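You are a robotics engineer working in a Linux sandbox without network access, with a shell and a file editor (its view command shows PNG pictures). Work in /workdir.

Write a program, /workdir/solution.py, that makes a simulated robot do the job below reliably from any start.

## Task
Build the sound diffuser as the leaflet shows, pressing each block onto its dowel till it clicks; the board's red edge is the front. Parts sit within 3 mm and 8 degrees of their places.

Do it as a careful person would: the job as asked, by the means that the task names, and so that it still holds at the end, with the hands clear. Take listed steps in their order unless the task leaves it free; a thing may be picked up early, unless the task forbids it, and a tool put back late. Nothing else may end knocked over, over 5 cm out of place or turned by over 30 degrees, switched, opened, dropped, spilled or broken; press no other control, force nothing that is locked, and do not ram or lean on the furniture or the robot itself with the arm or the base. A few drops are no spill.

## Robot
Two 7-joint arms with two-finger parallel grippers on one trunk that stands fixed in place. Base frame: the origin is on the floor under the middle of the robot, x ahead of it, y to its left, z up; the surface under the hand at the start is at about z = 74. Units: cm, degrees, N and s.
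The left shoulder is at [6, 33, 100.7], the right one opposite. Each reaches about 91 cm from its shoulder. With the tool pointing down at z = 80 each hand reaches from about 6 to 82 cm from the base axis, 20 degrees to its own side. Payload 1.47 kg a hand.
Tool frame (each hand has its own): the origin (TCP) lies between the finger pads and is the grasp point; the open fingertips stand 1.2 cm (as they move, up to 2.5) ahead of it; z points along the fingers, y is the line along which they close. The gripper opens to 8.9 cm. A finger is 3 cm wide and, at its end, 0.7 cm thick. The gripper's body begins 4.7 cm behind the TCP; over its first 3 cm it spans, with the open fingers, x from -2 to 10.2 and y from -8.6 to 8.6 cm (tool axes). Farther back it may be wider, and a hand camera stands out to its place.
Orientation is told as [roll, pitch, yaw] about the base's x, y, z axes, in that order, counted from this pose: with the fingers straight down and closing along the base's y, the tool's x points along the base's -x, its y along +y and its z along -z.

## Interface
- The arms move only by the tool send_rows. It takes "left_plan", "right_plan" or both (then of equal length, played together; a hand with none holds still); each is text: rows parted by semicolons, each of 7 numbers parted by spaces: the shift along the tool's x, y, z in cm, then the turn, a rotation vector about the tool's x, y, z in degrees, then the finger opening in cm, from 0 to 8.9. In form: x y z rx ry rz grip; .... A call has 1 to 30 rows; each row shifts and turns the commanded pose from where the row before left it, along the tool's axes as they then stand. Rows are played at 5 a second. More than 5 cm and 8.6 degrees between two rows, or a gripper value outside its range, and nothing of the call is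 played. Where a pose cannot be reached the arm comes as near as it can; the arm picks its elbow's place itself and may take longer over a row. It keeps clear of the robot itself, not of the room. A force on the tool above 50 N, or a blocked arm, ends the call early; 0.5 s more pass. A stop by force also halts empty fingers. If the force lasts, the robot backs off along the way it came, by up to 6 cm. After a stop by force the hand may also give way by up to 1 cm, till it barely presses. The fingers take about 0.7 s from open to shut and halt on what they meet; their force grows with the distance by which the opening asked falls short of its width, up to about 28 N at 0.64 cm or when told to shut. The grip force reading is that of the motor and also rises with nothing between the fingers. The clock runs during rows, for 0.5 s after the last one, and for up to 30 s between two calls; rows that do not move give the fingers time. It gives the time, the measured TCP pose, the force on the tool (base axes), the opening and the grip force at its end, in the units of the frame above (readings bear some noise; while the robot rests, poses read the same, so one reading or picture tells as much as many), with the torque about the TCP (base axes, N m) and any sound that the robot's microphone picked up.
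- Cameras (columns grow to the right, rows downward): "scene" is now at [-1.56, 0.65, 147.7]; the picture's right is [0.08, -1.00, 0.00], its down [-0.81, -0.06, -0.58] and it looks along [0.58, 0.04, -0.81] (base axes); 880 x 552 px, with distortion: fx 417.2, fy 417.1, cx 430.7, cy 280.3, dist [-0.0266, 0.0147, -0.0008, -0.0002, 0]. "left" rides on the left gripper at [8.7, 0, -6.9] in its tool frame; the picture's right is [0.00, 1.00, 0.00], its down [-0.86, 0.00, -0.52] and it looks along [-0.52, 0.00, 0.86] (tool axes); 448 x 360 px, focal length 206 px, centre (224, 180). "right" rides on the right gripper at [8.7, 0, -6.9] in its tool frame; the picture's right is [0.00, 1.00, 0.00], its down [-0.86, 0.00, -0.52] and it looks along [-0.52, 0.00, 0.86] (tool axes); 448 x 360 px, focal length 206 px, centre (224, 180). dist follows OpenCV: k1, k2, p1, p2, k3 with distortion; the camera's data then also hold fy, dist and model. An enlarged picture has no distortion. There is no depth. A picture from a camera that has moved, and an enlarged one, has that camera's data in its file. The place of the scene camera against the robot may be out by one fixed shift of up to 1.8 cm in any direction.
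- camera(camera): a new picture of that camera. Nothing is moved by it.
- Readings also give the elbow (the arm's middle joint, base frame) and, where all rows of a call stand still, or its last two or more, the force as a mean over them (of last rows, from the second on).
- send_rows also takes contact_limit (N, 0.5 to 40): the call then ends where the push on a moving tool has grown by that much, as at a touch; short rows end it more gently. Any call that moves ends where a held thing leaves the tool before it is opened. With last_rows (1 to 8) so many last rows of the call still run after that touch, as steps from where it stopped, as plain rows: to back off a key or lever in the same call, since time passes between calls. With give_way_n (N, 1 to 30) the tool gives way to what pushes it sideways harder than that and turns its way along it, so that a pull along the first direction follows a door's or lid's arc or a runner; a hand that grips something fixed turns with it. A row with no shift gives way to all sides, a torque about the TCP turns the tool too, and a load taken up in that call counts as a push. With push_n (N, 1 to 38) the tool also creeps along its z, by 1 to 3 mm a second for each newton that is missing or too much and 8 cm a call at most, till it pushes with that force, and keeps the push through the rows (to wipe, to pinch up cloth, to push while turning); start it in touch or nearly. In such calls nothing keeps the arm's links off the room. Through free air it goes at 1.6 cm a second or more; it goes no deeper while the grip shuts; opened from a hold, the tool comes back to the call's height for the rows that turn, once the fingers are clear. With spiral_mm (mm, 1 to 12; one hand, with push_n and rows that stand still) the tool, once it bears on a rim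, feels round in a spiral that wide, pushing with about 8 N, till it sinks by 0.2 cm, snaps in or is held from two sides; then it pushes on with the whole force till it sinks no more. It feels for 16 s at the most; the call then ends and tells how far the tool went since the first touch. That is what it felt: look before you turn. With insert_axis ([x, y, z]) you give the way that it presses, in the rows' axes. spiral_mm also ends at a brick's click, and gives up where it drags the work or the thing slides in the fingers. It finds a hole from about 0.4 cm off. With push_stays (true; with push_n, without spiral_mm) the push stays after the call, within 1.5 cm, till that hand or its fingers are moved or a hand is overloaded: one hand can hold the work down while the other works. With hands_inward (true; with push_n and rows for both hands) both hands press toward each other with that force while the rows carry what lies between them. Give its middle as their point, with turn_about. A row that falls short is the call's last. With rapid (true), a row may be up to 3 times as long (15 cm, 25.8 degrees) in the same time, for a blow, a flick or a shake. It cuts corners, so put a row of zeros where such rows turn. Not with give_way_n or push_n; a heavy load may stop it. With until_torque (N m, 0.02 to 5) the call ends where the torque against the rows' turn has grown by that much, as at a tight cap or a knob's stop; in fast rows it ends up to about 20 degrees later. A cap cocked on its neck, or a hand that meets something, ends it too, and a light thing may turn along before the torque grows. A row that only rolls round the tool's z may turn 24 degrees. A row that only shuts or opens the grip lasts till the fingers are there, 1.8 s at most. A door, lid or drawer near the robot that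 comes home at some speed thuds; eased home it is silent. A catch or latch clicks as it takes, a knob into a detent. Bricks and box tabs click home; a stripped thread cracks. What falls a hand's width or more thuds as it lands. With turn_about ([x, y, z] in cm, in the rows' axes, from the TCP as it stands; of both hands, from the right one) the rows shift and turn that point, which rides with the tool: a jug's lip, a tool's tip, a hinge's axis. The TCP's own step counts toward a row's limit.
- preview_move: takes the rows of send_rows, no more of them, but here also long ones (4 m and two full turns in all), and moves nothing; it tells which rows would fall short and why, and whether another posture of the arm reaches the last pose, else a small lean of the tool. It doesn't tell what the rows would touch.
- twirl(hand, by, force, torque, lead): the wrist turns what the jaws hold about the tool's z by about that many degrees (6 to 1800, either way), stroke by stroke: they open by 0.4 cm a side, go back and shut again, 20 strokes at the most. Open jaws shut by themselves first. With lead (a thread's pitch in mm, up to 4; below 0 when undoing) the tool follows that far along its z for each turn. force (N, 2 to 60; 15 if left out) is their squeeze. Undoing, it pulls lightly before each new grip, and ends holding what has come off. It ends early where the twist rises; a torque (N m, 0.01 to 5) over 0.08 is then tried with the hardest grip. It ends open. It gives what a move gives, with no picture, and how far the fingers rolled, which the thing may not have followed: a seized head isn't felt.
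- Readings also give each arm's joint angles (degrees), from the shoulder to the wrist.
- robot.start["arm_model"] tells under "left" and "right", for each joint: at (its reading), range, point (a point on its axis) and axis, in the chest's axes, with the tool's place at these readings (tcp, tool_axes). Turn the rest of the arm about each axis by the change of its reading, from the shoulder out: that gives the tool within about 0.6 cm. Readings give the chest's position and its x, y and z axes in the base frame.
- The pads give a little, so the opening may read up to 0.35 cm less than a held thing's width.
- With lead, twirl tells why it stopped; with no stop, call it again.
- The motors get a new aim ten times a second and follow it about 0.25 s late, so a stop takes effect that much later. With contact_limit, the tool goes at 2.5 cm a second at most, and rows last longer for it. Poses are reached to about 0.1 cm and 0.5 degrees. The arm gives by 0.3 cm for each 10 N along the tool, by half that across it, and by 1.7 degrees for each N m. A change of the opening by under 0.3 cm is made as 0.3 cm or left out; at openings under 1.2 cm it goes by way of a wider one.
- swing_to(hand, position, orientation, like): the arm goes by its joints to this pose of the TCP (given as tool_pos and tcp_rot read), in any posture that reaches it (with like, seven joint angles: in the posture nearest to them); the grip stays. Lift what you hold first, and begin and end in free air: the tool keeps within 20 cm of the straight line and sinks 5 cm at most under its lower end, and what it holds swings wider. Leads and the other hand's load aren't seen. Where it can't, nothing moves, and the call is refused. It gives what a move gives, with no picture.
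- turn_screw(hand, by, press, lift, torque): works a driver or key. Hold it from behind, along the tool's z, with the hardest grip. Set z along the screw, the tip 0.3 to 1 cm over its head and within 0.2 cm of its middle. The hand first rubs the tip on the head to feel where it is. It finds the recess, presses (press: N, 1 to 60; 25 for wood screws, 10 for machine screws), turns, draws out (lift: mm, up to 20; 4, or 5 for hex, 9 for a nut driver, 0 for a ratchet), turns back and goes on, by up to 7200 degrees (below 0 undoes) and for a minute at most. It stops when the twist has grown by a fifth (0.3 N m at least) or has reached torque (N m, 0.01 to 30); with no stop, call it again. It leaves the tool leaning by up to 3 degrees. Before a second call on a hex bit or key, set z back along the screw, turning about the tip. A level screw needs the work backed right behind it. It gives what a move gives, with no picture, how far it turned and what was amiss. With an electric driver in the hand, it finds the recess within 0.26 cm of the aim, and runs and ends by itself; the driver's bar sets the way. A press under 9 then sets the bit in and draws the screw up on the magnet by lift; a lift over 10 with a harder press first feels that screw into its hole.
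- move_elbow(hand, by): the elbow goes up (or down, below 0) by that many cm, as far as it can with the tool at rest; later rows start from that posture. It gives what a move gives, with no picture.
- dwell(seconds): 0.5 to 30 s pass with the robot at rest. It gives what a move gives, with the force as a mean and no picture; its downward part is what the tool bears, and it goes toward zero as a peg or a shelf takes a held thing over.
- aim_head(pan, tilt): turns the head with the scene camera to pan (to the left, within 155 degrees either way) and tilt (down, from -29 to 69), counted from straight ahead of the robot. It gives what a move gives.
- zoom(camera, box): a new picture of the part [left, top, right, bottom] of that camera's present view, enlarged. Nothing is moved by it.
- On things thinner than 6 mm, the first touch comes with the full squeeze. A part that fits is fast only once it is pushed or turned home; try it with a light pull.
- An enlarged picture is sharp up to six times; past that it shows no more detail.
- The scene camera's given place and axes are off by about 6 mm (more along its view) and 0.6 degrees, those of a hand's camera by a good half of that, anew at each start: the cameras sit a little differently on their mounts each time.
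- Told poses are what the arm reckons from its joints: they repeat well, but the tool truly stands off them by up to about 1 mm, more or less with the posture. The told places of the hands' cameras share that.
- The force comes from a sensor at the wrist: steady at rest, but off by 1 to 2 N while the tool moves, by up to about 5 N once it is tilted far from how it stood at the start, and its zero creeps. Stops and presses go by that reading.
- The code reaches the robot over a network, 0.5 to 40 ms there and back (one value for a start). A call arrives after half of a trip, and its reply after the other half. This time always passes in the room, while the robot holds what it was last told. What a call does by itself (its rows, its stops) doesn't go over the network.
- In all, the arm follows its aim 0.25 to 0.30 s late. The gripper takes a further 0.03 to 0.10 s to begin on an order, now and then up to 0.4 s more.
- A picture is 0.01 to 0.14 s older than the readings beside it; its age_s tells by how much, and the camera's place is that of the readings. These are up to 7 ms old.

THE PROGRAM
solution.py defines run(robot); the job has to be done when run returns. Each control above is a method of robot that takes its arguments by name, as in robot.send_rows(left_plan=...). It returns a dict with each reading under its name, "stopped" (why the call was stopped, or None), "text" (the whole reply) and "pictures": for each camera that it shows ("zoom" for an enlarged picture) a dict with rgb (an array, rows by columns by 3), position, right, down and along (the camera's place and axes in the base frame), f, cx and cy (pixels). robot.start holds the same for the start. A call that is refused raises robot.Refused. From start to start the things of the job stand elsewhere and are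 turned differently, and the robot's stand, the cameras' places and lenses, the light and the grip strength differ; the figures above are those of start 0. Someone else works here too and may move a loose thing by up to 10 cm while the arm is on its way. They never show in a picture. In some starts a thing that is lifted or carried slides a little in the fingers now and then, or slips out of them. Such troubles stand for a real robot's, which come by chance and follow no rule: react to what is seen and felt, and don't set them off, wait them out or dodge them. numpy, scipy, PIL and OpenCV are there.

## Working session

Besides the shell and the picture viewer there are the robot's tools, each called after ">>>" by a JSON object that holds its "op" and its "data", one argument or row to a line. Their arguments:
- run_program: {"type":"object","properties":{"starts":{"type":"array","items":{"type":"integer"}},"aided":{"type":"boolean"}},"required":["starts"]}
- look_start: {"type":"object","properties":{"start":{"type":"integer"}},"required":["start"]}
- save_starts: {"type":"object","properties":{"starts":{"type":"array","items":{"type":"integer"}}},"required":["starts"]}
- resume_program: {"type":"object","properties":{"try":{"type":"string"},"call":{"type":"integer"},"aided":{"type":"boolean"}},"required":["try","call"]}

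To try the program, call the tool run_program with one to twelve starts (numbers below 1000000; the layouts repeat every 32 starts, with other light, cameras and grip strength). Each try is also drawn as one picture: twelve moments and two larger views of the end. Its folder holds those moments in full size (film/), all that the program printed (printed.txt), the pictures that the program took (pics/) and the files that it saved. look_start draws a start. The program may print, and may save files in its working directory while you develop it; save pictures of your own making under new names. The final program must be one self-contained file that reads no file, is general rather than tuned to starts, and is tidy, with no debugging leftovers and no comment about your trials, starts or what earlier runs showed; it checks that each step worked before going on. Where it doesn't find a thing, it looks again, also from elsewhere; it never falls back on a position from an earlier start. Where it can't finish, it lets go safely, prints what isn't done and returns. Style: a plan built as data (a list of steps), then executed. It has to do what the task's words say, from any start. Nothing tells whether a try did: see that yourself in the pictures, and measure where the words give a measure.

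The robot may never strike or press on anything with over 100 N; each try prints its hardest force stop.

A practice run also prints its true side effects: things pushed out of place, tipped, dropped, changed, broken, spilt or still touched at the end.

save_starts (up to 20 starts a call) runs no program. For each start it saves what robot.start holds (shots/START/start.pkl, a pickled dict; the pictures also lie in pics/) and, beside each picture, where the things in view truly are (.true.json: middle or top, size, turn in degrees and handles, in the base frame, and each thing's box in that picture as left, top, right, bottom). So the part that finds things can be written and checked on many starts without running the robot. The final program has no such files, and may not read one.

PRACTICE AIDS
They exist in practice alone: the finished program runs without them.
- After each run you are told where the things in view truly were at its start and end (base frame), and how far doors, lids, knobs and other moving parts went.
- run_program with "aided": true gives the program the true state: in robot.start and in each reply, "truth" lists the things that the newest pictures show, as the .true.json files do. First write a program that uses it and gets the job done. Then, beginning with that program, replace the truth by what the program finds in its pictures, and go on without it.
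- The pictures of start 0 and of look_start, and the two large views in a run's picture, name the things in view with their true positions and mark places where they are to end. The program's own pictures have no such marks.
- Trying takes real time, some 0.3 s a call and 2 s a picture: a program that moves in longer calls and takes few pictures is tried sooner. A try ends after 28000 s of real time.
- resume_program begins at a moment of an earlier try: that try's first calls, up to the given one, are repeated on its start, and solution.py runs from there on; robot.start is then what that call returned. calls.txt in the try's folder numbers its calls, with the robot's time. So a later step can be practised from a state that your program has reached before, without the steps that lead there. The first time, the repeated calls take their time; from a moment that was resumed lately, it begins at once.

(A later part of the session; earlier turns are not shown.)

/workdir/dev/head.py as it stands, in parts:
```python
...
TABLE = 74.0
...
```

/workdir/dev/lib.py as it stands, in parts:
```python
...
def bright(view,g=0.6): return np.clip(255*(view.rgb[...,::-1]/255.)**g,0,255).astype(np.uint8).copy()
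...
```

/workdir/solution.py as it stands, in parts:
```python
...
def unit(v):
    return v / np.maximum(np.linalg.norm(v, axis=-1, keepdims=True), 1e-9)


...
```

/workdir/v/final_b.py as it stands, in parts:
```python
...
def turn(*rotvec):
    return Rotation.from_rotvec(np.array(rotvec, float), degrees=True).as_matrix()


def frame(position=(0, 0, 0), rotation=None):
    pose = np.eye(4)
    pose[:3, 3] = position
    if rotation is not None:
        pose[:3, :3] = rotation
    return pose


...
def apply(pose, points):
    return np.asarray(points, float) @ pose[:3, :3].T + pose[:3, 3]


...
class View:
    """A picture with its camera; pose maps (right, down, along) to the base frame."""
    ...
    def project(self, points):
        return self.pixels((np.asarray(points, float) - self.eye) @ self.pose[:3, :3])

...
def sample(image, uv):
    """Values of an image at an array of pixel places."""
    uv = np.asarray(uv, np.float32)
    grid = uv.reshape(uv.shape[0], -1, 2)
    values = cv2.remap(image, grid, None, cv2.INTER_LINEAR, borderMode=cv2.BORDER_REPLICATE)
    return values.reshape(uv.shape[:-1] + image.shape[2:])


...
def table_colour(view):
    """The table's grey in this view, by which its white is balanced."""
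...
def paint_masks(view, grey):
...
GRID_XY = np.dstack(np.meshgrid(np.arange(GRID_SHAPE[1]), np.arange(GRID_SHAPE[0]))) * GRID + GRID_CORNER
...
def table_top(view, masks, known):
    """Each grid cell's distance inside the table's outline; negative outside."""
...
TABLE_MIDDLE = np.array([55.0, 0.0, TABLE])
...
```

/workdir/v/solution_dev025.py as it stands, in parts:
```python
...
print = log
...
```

View /workdir/runs/028_start1015/film.png

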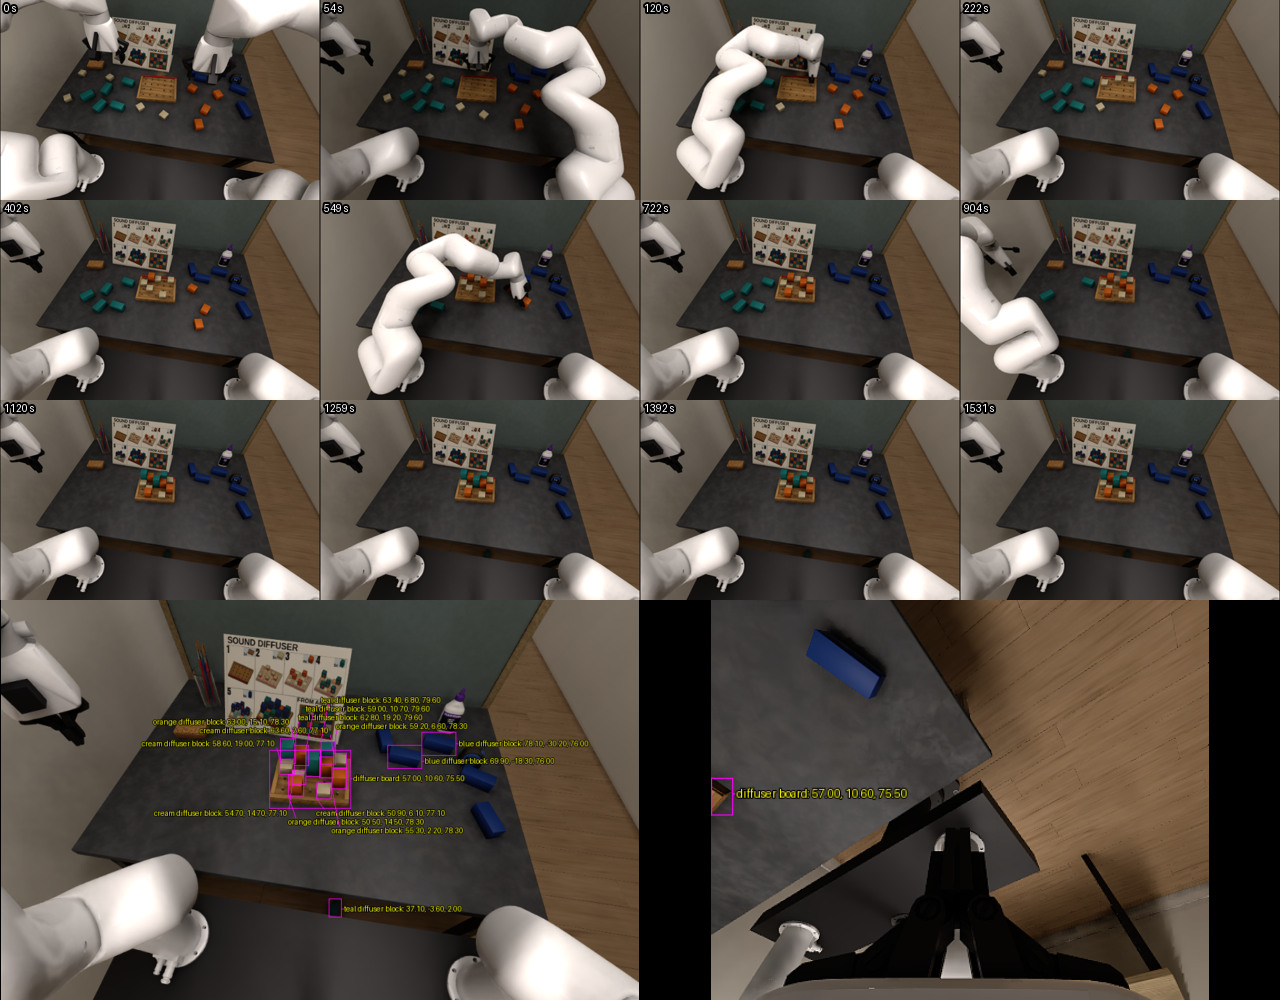

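```bash
cd /workdir; R=runs/028_start1015; ls $R/pics | grep png | sort -n | awk -F_ '$1>=600 && $1<=740' | tr '\n' ' '; echo; sed -n 595,700p $R/calls.txt | tr '\n' ';'
python - <<'EOF'
import glob,cv2,numpy as np
R='runs/028_start1015'
fs=sorted(glob.glob(R+'/pics/*.png'),key=lambda f:int(f.split('/')[-1].split('_')[0]))
fs=[f for f in fs if 607<=int(f.split('/')[-1].split('_')[0])<=705]
ims=[]
for f in fs:
    im=cv2.imread(f);im=np.clip(255*(im/255.)**0.6,0,255).astype(np.uint8);im=cv2.resize(im,(360,250),interpolation=cv2.INTER_AREA)
    cv2.putText(im,f.split('/')[-1][:-4],(4,20),0,0.6,(0,255,255),2);ims.append(im)
ims+=[ims[0]*0]*(-len(ims)%5)
cv2.imwrite('v/m.png',np.vstack([np.hstack(ims[k:k+5]) for k in range(0,len(ims),5)]))
EOF
```

```text
607_scene.png 608_zoom.png 609_zoom.png 612_zoom.png 622_zoom.png 630_zoom.png 634_scene.png 635_zoom.png 636_zoom.png 638_left.png 642_zoom.png 652_zoom.png 661_zoom.png 671_left.png 672_zoom.png 676_left.png 677_zoom.png 690_scene.png 691_zoom.png 692_zoom.png 694_left.png 699_zoom.png 702_scene.png 703_zoom.png 704_zoom.png 706_left.png 711_zoom.png 722_zoom.png 732_zoom.png 735_scene.png 736_zoom.png 737_zoom.png 739_left.png 
595 772.7 s swing_to;596 772.7 s zoom;597 773.5 s send_rows;598 777.0 s send_rows;599 778.7 s send_rows;600 780.1 s send_rows;601 781.0 s send_rows;602 782.0 s swing_to;603 785.1 s swing_to;604 786.2 s swing_to;605 788.7 s send_rows;606 788.7 s zoom;607 789.9 s send_rows;608 791.5 s send_rows;609 793.5 s send_rows;610 794.4 s send_rows;611 795.8 s send_rows;612 797.4 s send_rows;613 800.9 s swing_to;614 802.0 s swing_to;615 802.0 s zoom;616 802.8 s send_rows;617 806.5 s send_rows;618 808.2 s send_rows;619 809.6 s send_rows;620 810.3 s send_rows;621 813.0 s swing_to;622 816.3 s send_rows;623 817.4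 s dwell;624 817.4 s camera;625 817.4 s zoom;626 818.6 s send_rows;627 822.1 s send_rows;628 823.1 s dwell;629 823.1 s camera;630 823.2 s zoom;631 824.4 s send_rows;632 825.1 s send_rows;633 829.5 s send_rows;634 831.9 s send_rows;635 833.6 s send_rows;636 834.7 s send_rows;637 835.7 s send_rows;638 836.6 s send_rows;639 837.6 s send_rows;640 838.5 s send_rows;641 840.0 s swing_to;642 841.4 s swing_to;643 841.4 s camera;644 841.5 s zoom;645 841.5 s zoom;646 845.3 s swing_to;647 845.4 s camera;648 847.3 s send_rows;649 849.7 s send_rows;650 852.0 s swing_to;651 854.2 s swing_to;652 854.2 s zoom;653 855.6 s send_rows;654 857.9 s swing_to;655 858.0 s camera;656 858.0 s zoom;657 858.1 s zoom;658 861.9 s swing_to;659 861.9 s camera;660 863.9 s send_rows;661 866.0 s send_rows;662 868.6 s swing_to;663 871.2 s swing_to;664 871.2 s zoom;665 872.0 s send_rows;666 875.8 s send_rows;667 877.2 s send_rows;668 878.6 s send_rows;669 879.3 s send_rows;670 880.8 s swing_to;671 883.4 s swing_to;672 886.0 s swing_to;673 886.9 s swing_to;674 889.5 s send_rows;675 889.5 s zoom;676 890.7 s send_rows;677 892.0 s send_rows;678 894.3 s send_rows;679 895.2 s send_rows;680 896.6 s send_rows;681 898.1 s send_rows;682 901.1 s swing_to;683 904.0 s swing_to;684 904.0 s zoom;685 905.6 s send_rows;686 907.8 s swing_to;687 907.8 s camera;688 907.8 s zoom;689 907.9 s zoom;690 911.7 s swing_to;691 911.7 s camera;692 913.7 s send_rows;693 915.7 s send_rows;694 917.2 s swing_to;695 917.2 s zoom;696 918.0 s send_rows;697 921.6 s send_rows;698 922.5 s send_rows;699 923.9 s send_rows;700 924.6 s send_rows;
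```

View /workdir/v/m.png

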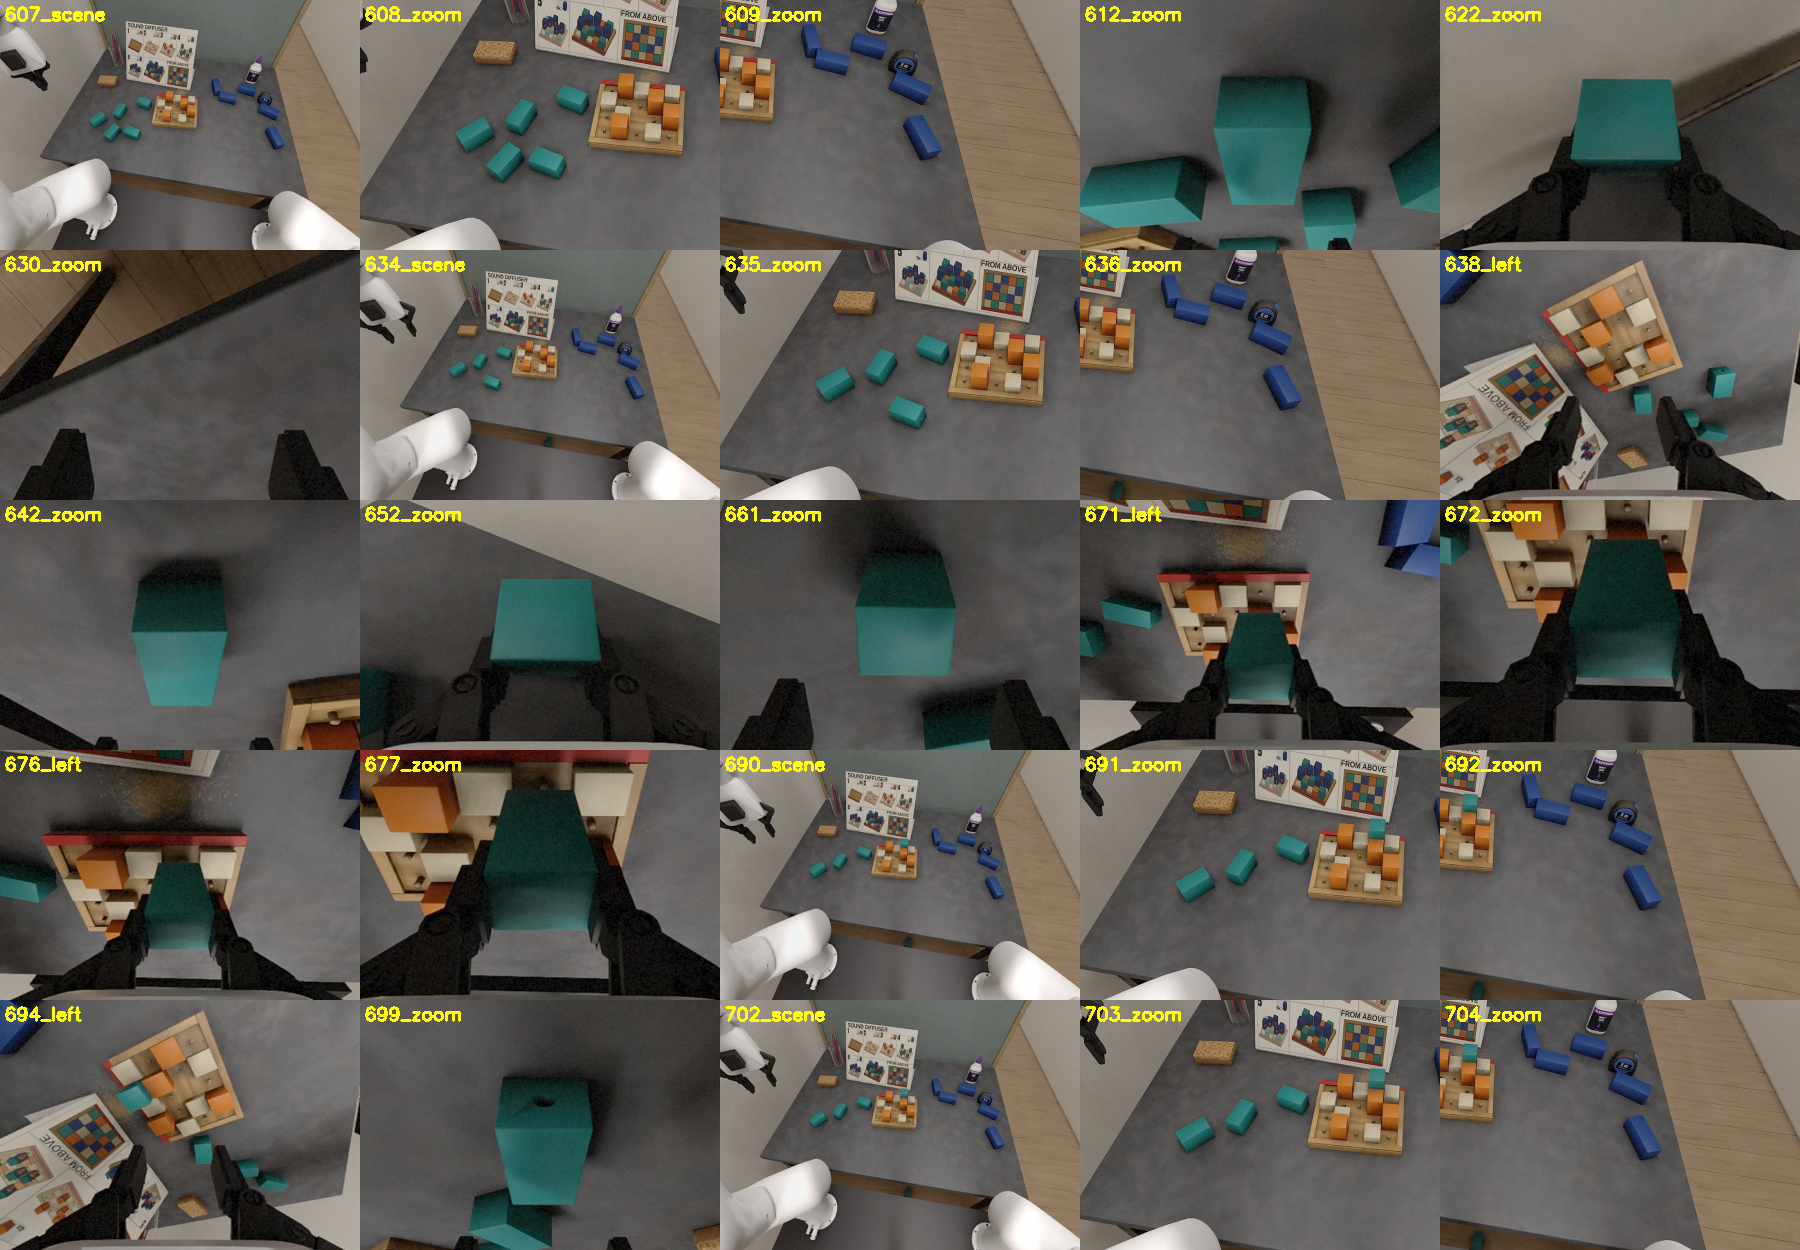

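```bash
cd /workdir; sed -n 140,215p solution.py; R=runs/028_start1015; for n in 622 630 722 732; do cat $R/pics/${n}_zoom.json | cut -c1-200; echo; done; grep -n "def spot_board" -A32 solution.py | head -60
```

```text
BEVEL = 0.1  # how far the parts' edges are rounded off


def edge_tones(rgb):
    """Brightness and two colour channels, scaled so that edges in shade count too."""
    r, g, b = np.moveaxis(np.log(cv2.GaussianBlur(rgb.astype(np.float32), (0, 0), 0.7) + 14), 2, 0)
    return np.dstack([(r + g + b) / 3, r - b, 1.2 * (g - (r + b) / 2)])


class View:
    """A picture with its camera; pose maps (right, down, along) to the base frame."""

    def __init__(self, picture, fix=None, blockers=()):
        self.rgb, self.tones = picture["rgb"], edge_tones(picture["rgb"])
        self.height, self.width = self.rgb.shape[:2]
        axes = np.stack([picture[k] for k in ("right", "down", "along")], 1)
        self.told = frame(picture["position"], Rotation.from_matrix(axes).as_matrix())
        self.pose = self.told if fix is None else self.told @ fix
        self.focal = np.array([picture["f"], picture.get("fy", picture["f"])])
        self.centre = np.array([picture["cx"], picture["cy"]]) - PIXEL_MIDDLE
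        self.dist = picture.get("dist")
        self.blockers = list(blockers)

    @property
    def eye(self):
        return self.pose[:3, 3]

    def pixels(self, local):
        xy = local[..., :2] / np.maximum(local[..., 2:], 1e-3)
        if self.dist is not None:
            k1, k2, p1, p2, k3 = self.dist
            x, y = np.moveaxis(np.clip(xy, -2, 2), -1, 0)
            r = x * x + y * y
            gain = 1 + r * (k1 + r * (k2 + r * k3))
            xy = np.stack([x * gain + 2 * p1 * x * y + p2 * (r + 2 * x * x),
                           y * gain + 2 * p2 * x * y + p1 * (r + 2 * y * y)], -1)
        return xy * self.focal + self.centre

    def project(self, points):
        return self.pixels((np.asarray(points, float) - self.eye) @ self.pose[:3, :3])

    def inside(self, uv, border=2):
        return ((uv >= border) & (uv <= (self.width - 1 - border, self.height - 1 - border))).all(-1)

    def sees(self, points, others=()):
        free = first_hits(self.blockers + list(others), self.eye, points - self.eye) >= 1
        return self.inside(self.project(points)) & free

    def rays(self, uv):
        """The directions in which pixels look (lens distortion left aside)."""
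        xy = (np.asarray(uv, float) - self.centre) / self.focal
        return np.concatenate([xy, np.ones_like(xy[..., :1])], -1) @ self.pose[:3, :3].T


def sample(image, uv):
    """Values of an image at an array of pixel places."""
    uv = np.asarray(uv, np.float32)
    grid = uv.reshape(uv.shape[0], -1, 2)
    values = cv2.remap(image, grid, None, cv2.INTER_LINEAR, borderMode=cv2.BORDER_REPLICATE)
    return values.reshape(uv.shape[:-1] + image.shape[2:])


@functools.lru_cache(maxsize=None)
def edge_marks(half, spacing):
    """Points along the twelve edges of a box, their directions and the two faces' normals."""
    marks, axes = [], np.eye(3)
    for k in range(3):
        i, j = (k + 1) % 3, (k + 2) % 3
        count = max(1, round(2 * (half[k] - 0.2) / spacing))
        for si, sj in itertools.product((-1, 1), repeat=2):
            for t in ((np.arange(count) + 0.5) / count * 2 - 1) * (half[k] - 0.2):
                a, b = si * axes[i], sj * axes[j]
                marks.append([t * axes[k] + a * half[i] + b * half[j], axes[k], a, b])
    return np.array(marks).transpose(1, 0, 2)


{"position": [49.32, 69.52, 91.72], "right": [0.8678, -0.4969, 0.0034], "down": [-0.4337, -0.7606, -0.4832], "along": [0.2427, 0.4178, -0.8755], "f": 268.6, "cx": 233.1, "cy": 133.1, "age_s": 0.091}

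{"position": [55.28, 79.97, 94.87], "right": [0.8679, -0.4968, -0.0029], "down": [-0.4238, -0.7433, 0.5176], "along": [-0.2593, -0.448, -0.8556], "f": 486.3, "cx": 228.7, "cy": 187.1, "age_s": 0.098}

{"position": [49.4, 69.54, 91.7], "right": [0.8666, -0.499, -0.0033], "down": [-0.4388, -0.7591, -0.481], "along": [0.2375, 0.4182, -0.8767], "f": 268.6, "cx": 233.1, "cy": 133.1, "age_s": 0.091}

{"position": [58.47, 68.09, 94.87], "right": [-0.4981, -0.8672, -0.004], "down": [-0.7429, 0.4243, 0.5177], "along": [-0.4472, 0.2609, -0.8556], "f": 488.5, "cx": 229.9, "cy": 184.7, "age_s": 0.101}

505:def spot_board(view, masks, placed, near=(60.0, 0.0), radius=40.0, cell=0.5):
506-    """The board's rough pose, by matching its paints at every place and turn."""
507-    span = np.arange(-int((radius + 30) / cell), int((radius + 30) / cell) + 1) * cell
508-    x, y = np.meshgrid(near[0] + span, near[1] + span)
509-    uv = view.project(np.dstack([x, y, np.full_like(x, TABLE)]))
510-    flat = {name: (sample(mask.astype(np.float32), uv) - 0.4) * view.inside(uv).astype(np.float32)
511-            for name, mask in masks.items()}
512-    best, found = -np.inf, None
513-    for yaw in range(0, 360, 4):
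514-        template = board_template(view.eye, frame((*near, TABLE), turn(0, 0, yaw)), placed, cell)
515-        score = sum(cv2.matchTemplate(flat[name], part, cv2.TM_CCORR) * (6 if name == "red" else 1)
516-                    for name, part in template.items())
517-        _, top, _, place = cv2.minMaxLoc(score)
518-        if top > best:
519-            xy = np.array(near) + (np.array(place) - (len(score) - 1) / 2) * cell
520-            best, found = top, frame((*xy, TABLE), turn(0, 0, yaw))
521-    return found
522-
523-
524-def block_guesses(view, colour, votes, pixels):
525-    """The best standing and the best lying poses for one block in a patch of its colour."""
526-    middle = on_plane(view, pixels.mean(0), TABLE + 2)
527-    size = view.focal[0] / np.linalg.norm(middle - view.eye)
528-    shrink = min(1.0, 4.0 / size)
529-    low = np.maximum(pixels.min(0) - int(9 * size), 0)
530-    high = pixels.max(0) + int(9 * size)
531-    area = cv2.resize(votes[low[1]:high[1], low[0]:high[0]], None, fx=shrink, fy=shrink, interpolation=cv2.INTER_AREA)
532-    guesses = []
533-    for lying, yaw in [(False, a) for a in range(0, 90, 9)] + [(True, a) for a in range(0, 180, 9)]:
534-        pose = resting_pose(colour, middle[:2], yaw, lying)
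535-        shape = (outline(view, moved(block_shape(colour), pose)) - view.project(pose[:3, 3])) * shrink
536-        half = int(np.abs(shape).max()) + 1
537-        template = np.zeros((2 * half + 1, 2 * half + 1), np.float32)
```

```bash
cd /workdir; cat > dev/top1.py <<'EOF'
exec(open('dev/lib.py').read())
import json
def pic(f):
    d=json.load(open(f[:-4]+'.json'));d['rgb']=cv2.imread(f)[...,::-1].copy();return View(d)
if __name__=='__main__':
    ims=[]
    for n in ('009','038','068'):
        v=pic(f'runs/028_start1015/pics/{n}_scene.png');m=paint_masks(v,table_colour(v))
        top=table_top(v,m,[])
        im=bright(v,0.7);o=im.copy();o[m['table']]=(0.6*o[m['table']]+(0,90,0)).astype(np.uint8)
        for x in (im,o):
            for u in v.project(np.c_[GRID_XY[np.abs(top)<0.3],np.full((np.abs(top)<0.3).sum(),TABLE)]): cv2.circle(x,tuple(np.round(u).astype(int)),1,(0,0,255),-1)
        ims.append(np.hstack([im,o]))
    cv2.imwrite('v/m.png',np.vstack(ims[1:]))
EOF
python dev/top1.py
```

```text
(no output)
```

View /workdir/v/m.png

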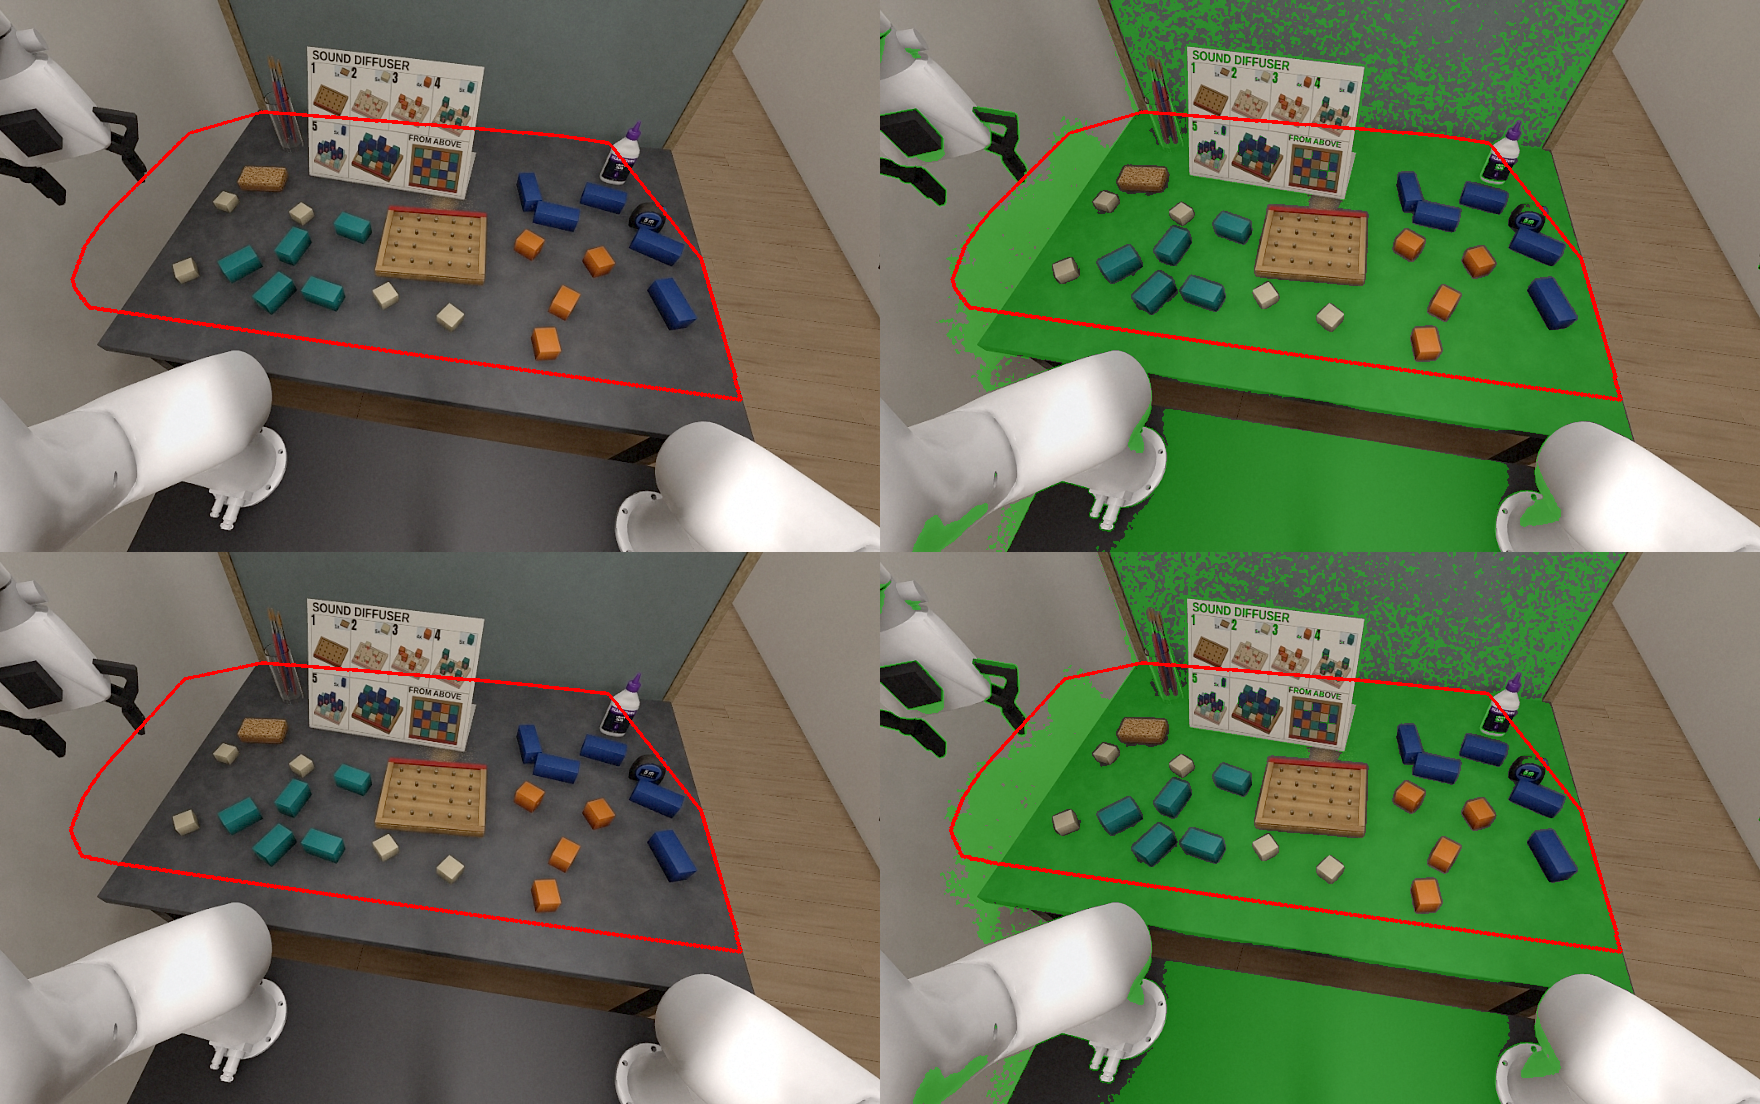

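```bash
cd /workdir
grep -h "set down at" runs/0*/log.txt | sed 's/.*set down at \[//; s/\].*//' | awk '{print $3}' | python -c "
import sys,numpy as np;z=np.array([float(x) for x in sys.stdin]);print(len(z),np.percentile(z,[0,0.5,1,5,50,95,99,100]),(z<-0.4).sum())"
ls -d runs/*/pics | wc -l; ls shots | wc -l; df -h /workdir | tail -1; grep -n "def paint_masks" -B12 -A26 solution.py; grep -n "def patches" -A10 solution.py;  grep -n "\.top\b\|top)" solution.py | cut -c1-150
```

```text
897 [-0.58   -0.5252 -0.4024 -0.192  -0.04    0.27    0.86    2.59  ] 9
93
32
/dev/vda        252G  9.5G   72G  12% /
422-    return np.dstack([(r + g + b) / 3, r - g, g - b])
423-
424-
425-def table_colour(view):
426-    """The table's grey in this view, by which its white is balanced."""
427-    x, y = np.meshgrid(np.arange(34.0, 76.0), np.arange(-48.0, 48.0))
428-    points = np.stack([x.ravel(), y.ravel(), np.full(x.size, TABLE)], 1)
429-    colours = sample(log_colour(view), view.project(points[view.sees(points)])[:, None])[:, 0]
430-    grey = colours[np.abs(colours[:, 1:] - 0.05).max(1) < 0.25]
431-    return np.median(grey if len(grey) > 20 else colours, 0)
432-
433-
434:def paint_masks(view, grey):
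435-    light, u, v = np.moveaxis(log_colour(view) - grey, 2, 0)
436-    orange = ((u > 0.6) & (v >= 0.3 * u)) | ((u > 0.45) & (v > 0.75))
437-    return {
438-        "teal": (u < -0.4) & (v > 0.4 * u),
439-        "blue": (v < -0.33) & (u < 0.05) & (v <= 0.4 * u),
440-        "red": (u > 0.7) & (v < 0.3 * u),
441-        "orange": orange,
442-        "wood": (u > 0.19) & (u <= 0.6) & (v > 0.33) & ~orange,
443-        "cream": (u > -0.04) & (u <= 0.19) & (v > 0.135) & (v < 0.55) & (light > -0.7),
444-        "paper": (np.abs(u) < 0.16) & (np.abs(v) < 0.2) & (light > 0.7),
445-        "table": (np.abs(u) < 0.11) & (np.abs(v) < 0.13) & (light > -0.7) & (light < 0.5),
446-    }
447-
448-
449-def outline(view, boxes):
450-    points = np.vstack([view.project(box.corners()) for box in boxes])
451-    return cv2.convexHull(np.clip(points, -3000, 3000).astype(np.float32))[:, 0]
452-
453-
454-def fill(image, polygon, value):
455-    cv2.fillConvexPoly(image, np.round(polygon * 8).astype(np.int32), value, shift=3)
456-
457-
458-def silhouettes(view, boxes, grow=0.0):
459-    mask = np.zeros((view.height, view.width), np.uint8)
460-    for box in boxes:
471:def patches(mask, least):
472-    """The connected patches of a mask as pixel lists, the largest first."""
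473-    count, labels, stats, _ = cv2.connectedComponentsWithStats(mask.astype(np.uint8))
474-    order = sorted(range(1, count), key=lambda k: -stats[k, cv2.CC_STAT_AREA])
475-    return [np.argwhere(labels == k)[:, ::-1] for k in order if stats[k, cv2.CC_STAT_AREA] >= least]
476-
477-
478-def opened(mask, size):
479-    return cv2.morphologyEx(mask.astype(np.uint8), cv2.MORPH_OPEN, np.ones((size, size), np.uint8)) > 0
480-
481-
1024:        self.heights, self.top = np.maximum(heights, ground), top
1062:    return (np.clip(ramp, 0, top) * near).astype(np.float32)
1072:    return depth_inside(top) - depth_inside(1 - top)
1075:def clutter_heights(view, masks, known, top):
1090:def keep_out_heights(top):
1278:        free, inside = on_grid(depth_inside(terrain.heights == 0), xy), on_grid(self.scene.top, xy)
1436:        inside, height = on_grid(terrain.top, poses[:, :3, 3]), poses[:, 2, 3] - TABLE
1480:        self.board, self.leaflet, self.top = None, None, None
1498:                       self.board_boxes() + dowels + self.loose_boxes(without) + list(more), self.top)
1566:        if self.top is None:
1567:            self.top = table_top(whole, masks, self.boxes())
1568:        self.fixtures = np.maximum(leaflet_heights(self.leaflet), keep_out_heights(self.top))
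1569:        self.clutter = clutter_heights(whole, masks, self.boxes(), self.top)
1600:            on_table = self.top is None or on_grid(self.top, block.centre) > -8
1703:        scene.blocks, scene.top = [], None
2052:        for place in [place for place in places if on_grid(scene.top, place) > -2][:3]:
```

```bash
cd /workdir; cat > dev/top2.py <<'EOF'
exec(open('dev/top1.py').read().split("if __name__")[0])
def profile(view, side):
    yaws, reaches = np.arange(-16, 16.1, 0.5), np.arange(40, 95, 0.25)
    local = np.dstack([*np.meshgrid(np.arange(-20.0, 26, 1.5), side * reaches), np.zeros((len(reaches), 31))])
    points = np.array([apply(frame(TABLE_MIDDLE, turn(0, 0, yaw)), local) for yaw in yaws])
    tones = sample(view.tones, view.project(points))
    steps = np.linalg.norm(np.median(tones[:, 6:] - tones[:, :-6], axis=2), axis=2)
    return yaws, reaches[3:-3], steps
rows=[]
for run in sorted(glob.glob('runs/*/pics')):
    fs=sorted((f for f in glob.glob(run+'/*_scene.png') if 3<int(f.split('/')[-1].split('_')[0])<75),key=lambda f:int(f.split('/')[-1].split('_')[0]))
    if len(fs)<6: continue
    v=pic(fs[-2]);m=paint_masks(v,table_colour(v));top=table_top(v,m,[]);out=[]
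    for side in (1,-1):
        yaws,re,st=profile(v,side);p=st.max(0);k0=np.argmax(p>0.15);k=k0+p[k0:k0+16].argmax();yaw=yaws[st[:,k].argmax()]
        d=side*((GRID_XY-TABLE_MIDDLE[:2])@turn(0,0,yaw)[:2,1])-re[k]
        out+=[re[k],yaw,p[k],p[:max(k-20,1)].max(),d[(top>0)&(GRID_XY[...,0]<85)].max()]
    rows.append(out);print(run[5:-5].ljust(14),'L %.1f %5.1f peak %.2f inner %.2f leak %5.1f | R %.1f %5.1f peak %.2f inner %.2f leak %5.1f'%tuple(out),'width %.1f'%(out[0]+out[5])) if out[4]>1.5 or out[9]>1.5 else 0
R=np.array(rows);print(len(R));print('min',R.min(0));print('max',R.max(0));print('width',np.percentile(R[:,0]+R[:,5],[0,5,50,95,100]),'yaw diff',np.abs(R[:,1]-R[:,6]).max())
EOF
python dev/top2.py; grep -B3 -A3 -h "set down at \[.* -0\.[45][0-9]* *\]" runs/0*/log.txt | grep -v "^--" | grep "set down\|Trouble\|heard" | cut -c1-170
```

```text
013_start26    L 58.2   0.5 peak 0.70 inner 0.07 leak  13.5 | R 67.0   0.5 peak 0.75 inner 0.12 leak  -0.5 width 125.2
016_start26    L 58.2   0.5 peak 0.70 inner 0.08 leak  11.0 | R 66.8   0.5 peak 0.76 inner 0.14 leak  -0.2 width 125.0
017_start11    L 73.2  -0.5 peak 0.71 inner 0.08 leak  16.5 | R 51.8   1.0 peak 0.70 inner 0.05 leak  -0.3 width 125.0
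017_start2     L 62.0  -0.5 peak 0.71 inner 0.08 leak   0.3 | R 40.8   6.0 peak 0.30 inner 0.30 leak  24.8 width 102.8
017_start20    L 48.0  11.0 peak 0.16 inner 0.09 leak  20.3 | R 60.8   1.0 peak 0.83 inner 0.12 leak  -0.4 width 108.8
017_start21    L 70.2   0.5 peak 0.69 inner 0.11 leak   6.9 | R 57.0  -0.5 peak 0.65 inner 0.14 leak -61.1 width 127.2
017_start26    L 58.2   0.5 peak 0.70 inner 0.08 leak  11.0 | R 66.8   0.5 peak 0.76 inner 0.14 leak  -0.3 width 125.0
017_start3     L 66.8  -0.5 peak 0.69 inner 0.09 leak   6.5 | R 57.0  -0.5 peak 0.77 inner 0.09 leak  -0.3 width 123.8
017_start6     L 53.2  -1.0 peak 0.69 inner 0.06 leak   3.0 | R 73.5   1.0 peak 0.57 inner 0.11 leak  -0.0 width 126.8
019_start11    L 73.2  -0.5 peak 0.71 inner 0.08 leak  16.5 | R 51.8   1.0 peak 0.70 inner 0.05 leak  -0.3 width 125.0
019_start20    L 48.0  11.0 peak 0.16 inner 0.10 leak  20.3 | R 60.8   1.0 peak 0.83 inner 0.12 leak  -0.4 width 108.8
019_start21    L 70.5   0.0 peak 0.71 inner 0.11 leak   6.5 | R 57.0   0.0 peak 0.67 inner 0.12 leak -61.0 width 127.5
019_start3     L 66.8  -0.5 peak 0.69 inner 0.10 leak   6.5 | R 56.8   0.0 peak 0.77 inner 0.09 leak  -0.2 width 123.5
019_start4     L 57.0   1.0 peak 0.72 inner 0.07 leak   0.4 | R 42.5   0.0 peak 0.60 inner 0.07 leak  26.0 width 99.5
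019_start6     L 53.0  -1.0 peak 0.68 inner 0.06 leak   2.8 | R 73.5   0.0 peak 0.57 inner 0.12 leak  -0.2 width 126.5
020_start13    L 59.2   1.0 peak 0.77 inner 0.08 leak   0.2 | R 44.8  12.5 peak 0.26 inner 0.12 leak  26.6 width 104.0
020_start14    L 52.0  -0.5 peak 0.73 inner 0.06 leak   0.5 | R 57.2   4.0 peak 0.17 inner 0.12 leak  17.9 width 109.2
020_start15    L 51.5  -8.5 peak 0.17 inner 0.14 leak  19.9 | R 41.8  15.0 peak 0.21 inner 0.07 leak  22.2 width 93.2
021_start15    L 51.5  -8.5 peak 0.17 inner 0.13 leak  19.9 | R 41.8  15.0 peak 0.20 inner 0.07 leak  22.2 width 93.2
021_start18    L 51.8  -1.0 peak 0.72 inner 0.07 leak  -0.1 | R 47.0  -5.5 peak 0.45 inner 0.07 leak  23.9 width 98.8
021_start22    L 46.5  -1.0 peak 0.24 inner 0.09 leak  30.3 | R 63.0   0.5 peak 0.66 inner 0.10 leak  -0.3 width 109.5
021_start23    L 40.8   5.5 peak 0.23 inner 0.23 leak  37.1 | R 41.0   4.5 peak 0.19 inner 0.17 leak  10.9 width 81.8
022_start24    L 65.2  -1.5 peak 0.69 inner 0.12 leak   3.0 | R 60.0   0.0 peak 0.66 inner 0.08 leak  -0.5 width 125.2
022_start28    L 74.0   0.0 peak 0.68 inner 0.13 leak  13.0 | R 51.8   0.0 peak 0.73 inner 0.04 leak  -0.2 width 125.8
022_start30    L 62.2   0.0 peak 0.68 inner 0.08 leak   1.5 | R 43.5  13.5 peak 0.34 inner 0.04 leak  23.2 width 105.8
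022_start34    L 63.8   0.0 peak 0.71 inner 0.09 leak   0.2 | R 40.8   6.5 peak 0.41 inner 0.41 leak  26.0 width 104.5
024_start2     L 62.0  -0.5 peak 0.72 inner 0.08 leak   0.3 | R 40.8   6.0 peak 0.30 inner 0.30 leak  24.8 width 102.8
024_start24    L 65.2  -1.5 peak 0.69 inner 0.12 leak   2.7 | R 60.0  -0.5 peak 0.66 inner 0.08 leak  -0.3 width 125.2
025_start24    L 65.2  -1.5 peak 0.69 inner 0.12 leak   3.0 | R 60.0  -0.5 peak 0.66 inner 0.08 leak  -0.3 width 125.2
025_start54    L 47.2  -2.5 peak 0.18 inner 0.09 leak  28.7 | R 62.5   0.0 peak 0.77 inner 0.11 leak  -0.5 width 109.8
025_start60    L 57.0 -12.0 peak 0.15 inner 0.11 leak  36.7 | R 53.2  -0.5 peak 0.60 inner 0.07 leak  -0.4 width 110.2
025_start66    L 63.2   0.0 peak 0.69 inner 0.07 leak   0.2 | R 44.5   5.5 peak 0.17 inner 0.11 leak  19.8 width 107.8
026_start1003  L 73.0  -0.5 peak 0.71 inner 0.08 leak  10.3 | R 51.2   0.0 peak 0.72 inner 0.05 leak  -0.2 width 124.2
026_start1005  L 58.0   0.5 peak 0.75 inner 0.07 leak   0.1 | R 42.5 -15.5 peak 0.36 inner 0.16 leak  32.3 width 100.5
027_start1007  L 50.0  -7.5 peak 0.20 inner 0.10 leak  26.6 | R 59.8   0.5 peak 0.67 inner 0.14 leak  -0.4 width 109.8
027_start1010  L 52.8  -0.5 peak 0.76 inner 0.07 leak  -0.3 | R 48.2  -5.0 peak 0.54 inner 0.07 leak  28.4 width 101.0
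028_start1012  L 46.2  10.5 peak 0.18 inner 0.10 leak  20.0 | R 62.5   0.0 peak 0.86 inner 0.10 leak  -0.2 width 108.8
028_start1014  L 44.2  -2.0 peak 0.17 inner 0.08 leak  23.1 | R 63.2   1.0 peak 0.76 inner 0.10 leak  -0.3 width 107.5
028_start1015  L 41.2   4.5 peak 0.29 inner 0.12 leak  52.6 | R 41.0   5.0 peak 0.17 inner 0.17 leak  12.4 width 82.2
028_start1016  L 48.5  -4.0 peak 0.15 inner 0.10 leak  20.4 | R 58.0   0.5 peak 0.74 inner 0.05 leak  -0.3 width 106.5
028_start1017  L 62.5   0.0 peak 0.70 inner 0.08 leak   0.2 | R 63.0   0.5 peak 0.70 inner 0.07 leak   3.3 width 125.5
72
min [ 40.75 -12.     0.15   0.06 -69.99  40.75 -15.5    0.17   0.04 -61.07]
max [74.   11.    0.8   0.23 52.62 74.25 15.    1.11  0.41 32.29]
width [ 81.75  96.28 125.   127.5  128.75] yaw diff 23.5
  91.0 #101   set down at [-0.04 -0.03  1.04] F [ 0.9  0.7 -0.5]
  94.8 #106   set down at [0.03 0.01 1.01] F [ 0.9  1.8 -0.4]
  98.7 #111   set down at [0.02 0.   0.86] F [ 0.5  0.2 -1. ]
1098.2 #932   set down at [ 0.   -0.01  0.03] F [ 0.   0.2 -0.4]
 852.5 #686   set down at [ 0.04 -0.01 -0.23] F [-0.1 -1.1 -0.4]
1231.2 #956   set down at [-0.01 -0.02 -0.49] F [-1.1  1.3  0.6]
1338.7 #1032   set down at [ 0.01 -0.01 -0.56] F [ 0.7 -1.2 -0.6]
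1586.3 #1213   set down at [-0.    0.01 -0.52] F [ 0.2 -0.8 -0.3]
1597.6 #1220 Trouble with 'press a blue block on in column 2, row 3 from the front': the blue block is not where it was.
1784.5 #1358   set down at [ 0.    0.05 -0.53] F [ 0.8 -0.7 -1. ]
1144.9 #897   set down at [-0.04 -0.02 -0.22] F [ 2.1  3.3 -0.4]
1363.8 #1092   set down at [ 0.02 -0.   -0.46] F [-0.8 -0.2 -3.1]
1082.4 #832   set down at [-0.01 -0.03 -0.13] F [ 2.1 -0.5 -0.4]
1189.3 #908   set down at [ 0.09  0.01 -0.1 ] F [ 2.5 -0.3 -0.4]
2075.8 #1554   set down at [-0.04  0.02 -0.53] F [ 0.5 -1.3 -0.5]
 965.4 #778   set down at [ 0.02  0.02 -0.07] F [-0.7  0.7 -0.4]
 989.8 #795   set down at [ 0.05  0.02 -0.1 ] F [-0.1  1.9 -0.5]
 728.8 #586   set down at [-0.06 -0.06 -0.07] F [ 0.8 -0.2 -0.4]
 969.4 #773   set down at [ 0.01 -0.02 -0.04] F [ 1.1  0.  -0.5]
1324.7 #1034   set down at [-0.   -0.04 -0.05] F [ 1.2  0.2 -0.5]
1593.7 #1230   set down at [-0.02  0.03 -0.15] F [ 1.1 -0.1 -0.5]
1822.2 #1391   set down at [0.01 0.04 0.03] F [ 1.8  0.3 -0.4]
 662.4 #529   set down at [0.02 0.02 0.07] F [ 0.6 -0.7 -0.4]
1417.9 #1100   set down at [ 0.02  0.   -0.09] F [ 0.9 -1.  -0.4]
1497.3 #1160   set down at [-0.03 -0.02 -0.05] F [ 1.  -1.  -0.4]
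1702.8 #1310   set down at [ 0.02  0.04 -0.06] F [ 1.2 -0.6 -0.4]
1777.7 #1367   set down at [ 0.01 -0.06 -0.14] F [ 1.1 -0.8 -0.4]
1422.4 #1132   set down at [ 0.08 -0.01 -0.02] F [-0.4  0.7 -0.5]
1501.7 #1189   set down at [ 0.01 -0.02 -0.06] F [-0.1  0.1 -0.4]
 714.7 #565   set down at [ 0.   -0.01 -0.09] F [-0.3 -0.4 -0.4]
1307.3 #1004   set down at [ 0.05 -0.06 -0.01] F [-1.2  0.2 -0.5]
1218.0 #953   set down at [ 0.06 -0.05 -0.08] F [ 0.  -0.7 -0.4]
1324.2 #1035   set down at [ 0.    0.03 -0.1 ] F [-0.2  0.1 -0.5]
1398.4 #1092   set down at [ 0.02  0.03 -0.11] F [ 0.1  0.  -0.5]
1546.2 #1195   set down at [-0.    0.02  0.01] F [-0.4  0.  -0.5]
1690.0 #1292   set down at [ 0.05 -0.08 -0.01] F [ 1.2 -0.2 -0.4]
1552.4 #1150   set down at [ 0.08 -0.05 -0.11] F [-0.3 -0.1 -0.4]
 688.3 #541   set down at [-0.02  0.    0.01] F [ 0.2 -0.2 -0.4]
1235.7 #937   set down at [ 0.01 -0.02 -0.07] F [-0.4  0.5 -0.4]
1337.3 #1010   set down at [-0.04 -0.02  0.01] F [-0.1  0.3 -0.4]
 816.1 #616   set down at [-0.05 -0.02  1.  ] F [-0.9  0.8 -0.4]
1474.3 #1086   set down at [-0.   -0.05 -0.06] F [-0.9  0.1 -0.4]
 913.8 #699   set down at [ 0.02 -0.01 -0.02] F [ 0.1  1.4 -0.4]
1843.5 #1354   set down at [0.02 0.03 0.05] F [-0.9  0.4 -0.4]
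1407.3 #1098   set down at [ 0.03  0.07 -0.03] F [ 0.  -0.1 -0.4]
1677.2 #1296   set down at [ 0.03 -0.   -0.03] F [-0.4  0.4 -0.5]
 611.9 #499   set down at [ 0.05  0.01 -0.  ] F [-1.  -0.3 -0.4]
 800.0 #636   set down at [ 0.04 -0.01 -0.02] F [-0.6 -1.  -0.5]
1024.4 #810   set down at [ 0.01 -0.01  0.59] F [ 0.7  0.1 -0.4]
1248.7 #975   set down at [-0.    0.06 -0.06] F [-0.7 -0.7 -0.5]
 643.0 #530   set down at [0.08 0.04 0.14] F [-0.2 -0.5 -0.4]
 728.6 #589   set down at [0.06 0.01 0.28] F [ 0.3 -0.4 -0.5]
 818.7 #662   set down at [-0.    0.04  0.07] F [ 0.4 -0.5 -0.5]
 849.1 #685   set down at [ 0.05  0.02 -0.04] F [ 0.7 -0.5 -0.4]
1235.4 #980   set down at [ 0.02 -0.02 -0.11] F [ 0.4 -0.5 -0.5]
1604.9 #1259   set down at [-0.01  0.05 -0.58] F [ 0.9 -0.3 -2.3]
1562.1 #1149   set down at [ 0.05  0.04 -0.03] F [-2.3  1.2 -0.5]
1696.0 #1260 Trouble with 'press a blue block on in column 3, row 4 from the front': something is in the way on the board.
1706.5 #1269   set down at [ 0.01  0.01 -0.02] F [-2.   0.7 -0.4]
1848.9 #1379 Trouble with 'press a blue block on in column 3, row 4 from the front': the left arm stopped 0.7 cm and 1 degrees short of its goal.
1860.5 #1388   set down at [ 0.05 -0.01 -0.08] F [-0.8 -0.2 -0.4]
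1778.0 #1409   set down at [0.02 0.05 0.16] F [ 0.5 -2.2 -0.5]
1211.9 #940   set down at [ 0.02 -0.    0.11] F [ 0.8 -0.1 -0.4]
1506.2 #1146   set down at [ 0.04 -0.01 -0.5 ] F [-0.4 -0.2  0.5]
1568.3 #1142   set down at [-0.02  0.04 -0.1 ] F [-2.2  1.  -0.5]
1645.3 #1199   set down at [ 0.    0.   -0.04] F [-1.8  0.9 -0.4]
 407.0 #358   set down at [-0.01 -0.01 -0.4 ] F [ 0.8 -0.9  0.5]
 936.7 #746   set down at [ 0.03 -0.05  0.02] F [-0.5  0.7 -0.4]
1661.7 #1300   set down at [-0.02 -0.03  0.24] F [ 1.  -2.2 -0.4]
 438.1 #368   set down at [-0.    0.03 -0.56] F [-1.  -0.7 -1.5]
 631.7 #508   set down at [ 0.04 -0.01 -0.08] F [-0.5  0.4 -0.4]
1017.0 #801   set down at [ 0.05  0.01 -0.04] F [ 0.5  0.2 -0.5]
1121.6 #881   set down at [ 0.01  0.01 -0.04] F [ 0.7  0.3 -0.4]
```

```bash
cd /workdir; cat > dev/top3.py <<'EOF'
exec(open('dev/top1.py').read().split("if __name__")[0])
def profile(view, side):
    yaws, reaches = np.arange(-12, 12.1, 0.5), np.arange(40, 95, 0.25)
    x, y = np.meshgrid(np.arange(-20.0, 30, 1.5), side * reaches)
    points = np.array([apply(frame(TABLE_MIDDLE, turn(0, 0, yaw)), np.dstack([x, y, 0 * x])) for yaw in yaws])
    tones = sample(view.tones, view.project(points))
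    steps = tones[:, 6:] - tones[:, :-6]
    usual = unit(np.median(steps, axis=2, keepdims=True) + 1e-6)
    return yaws, reaches[3:-3], np.percentile((steps * usual).sum(3), 25, axis=2)
rows=[];names=[]
files=[]
for run in sorted(glob.glob('runs/*/pics')):
    fs=sorted((f for f in glob.glob(run+'/*_scene.png') if 3<int(f.split('/')[-1].split('_')[0])),key=lambda f:int(f.split('/')[-1].split('_')[0]))
    if len(fs)>=9: files+=[fs[2],fs[8]]
for f in files:
    v=pic(f);out=[]
    for side in (1,-1):
        yaws,re,st=profile(v,side);p=st.max(0);k=p.argmax();yaw=yaws[st[:,k].argmax()]
        out+=[re[k],yaw,p[k],p[:max(k-12,1)].max(),p[min(k+12,len(p)-1):].max()]
    rows.append(out)
    if not 120<out[0]+out[5]<131 or min(out[2],out[7])<0.35: print(f[5:].ljust(34),'L %.1f %5.1f peak %.2f inner %.2f outer %.2f | R %.1f %5.1f peak %.2f inner %.2f outer %.2f'%tuple(out))
R=np.array(rows);print(len(R));print('min',R.min(0));print('max',R.max(0));print('width',np.percentile(R[:,0]+R[:,5],[0,5,50,95,100]),'yaw diff',np.abs(R[:,1]-R[:,6]).max())
EOF
grep -n "def unit" -A3 solution.py; python dev/top3.py | tail -30
```

```text
36:def unit(v):
37-    return v / np.maximum(np.linalg.norm(v, axis=-1, keepdims=True), 1e-9)
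38-
39-
144
min [51.25 -2.    0.62  0.01  0.   51.25 -1.    0.55  0.01  0.01]
max [74.25  1.    0.73  0.09  0.02 75.25  1.5   1.05  0.11  0.54]
width [123.5  124.04 125.75 127.75 129.5 ] yaw diff 2.0
```

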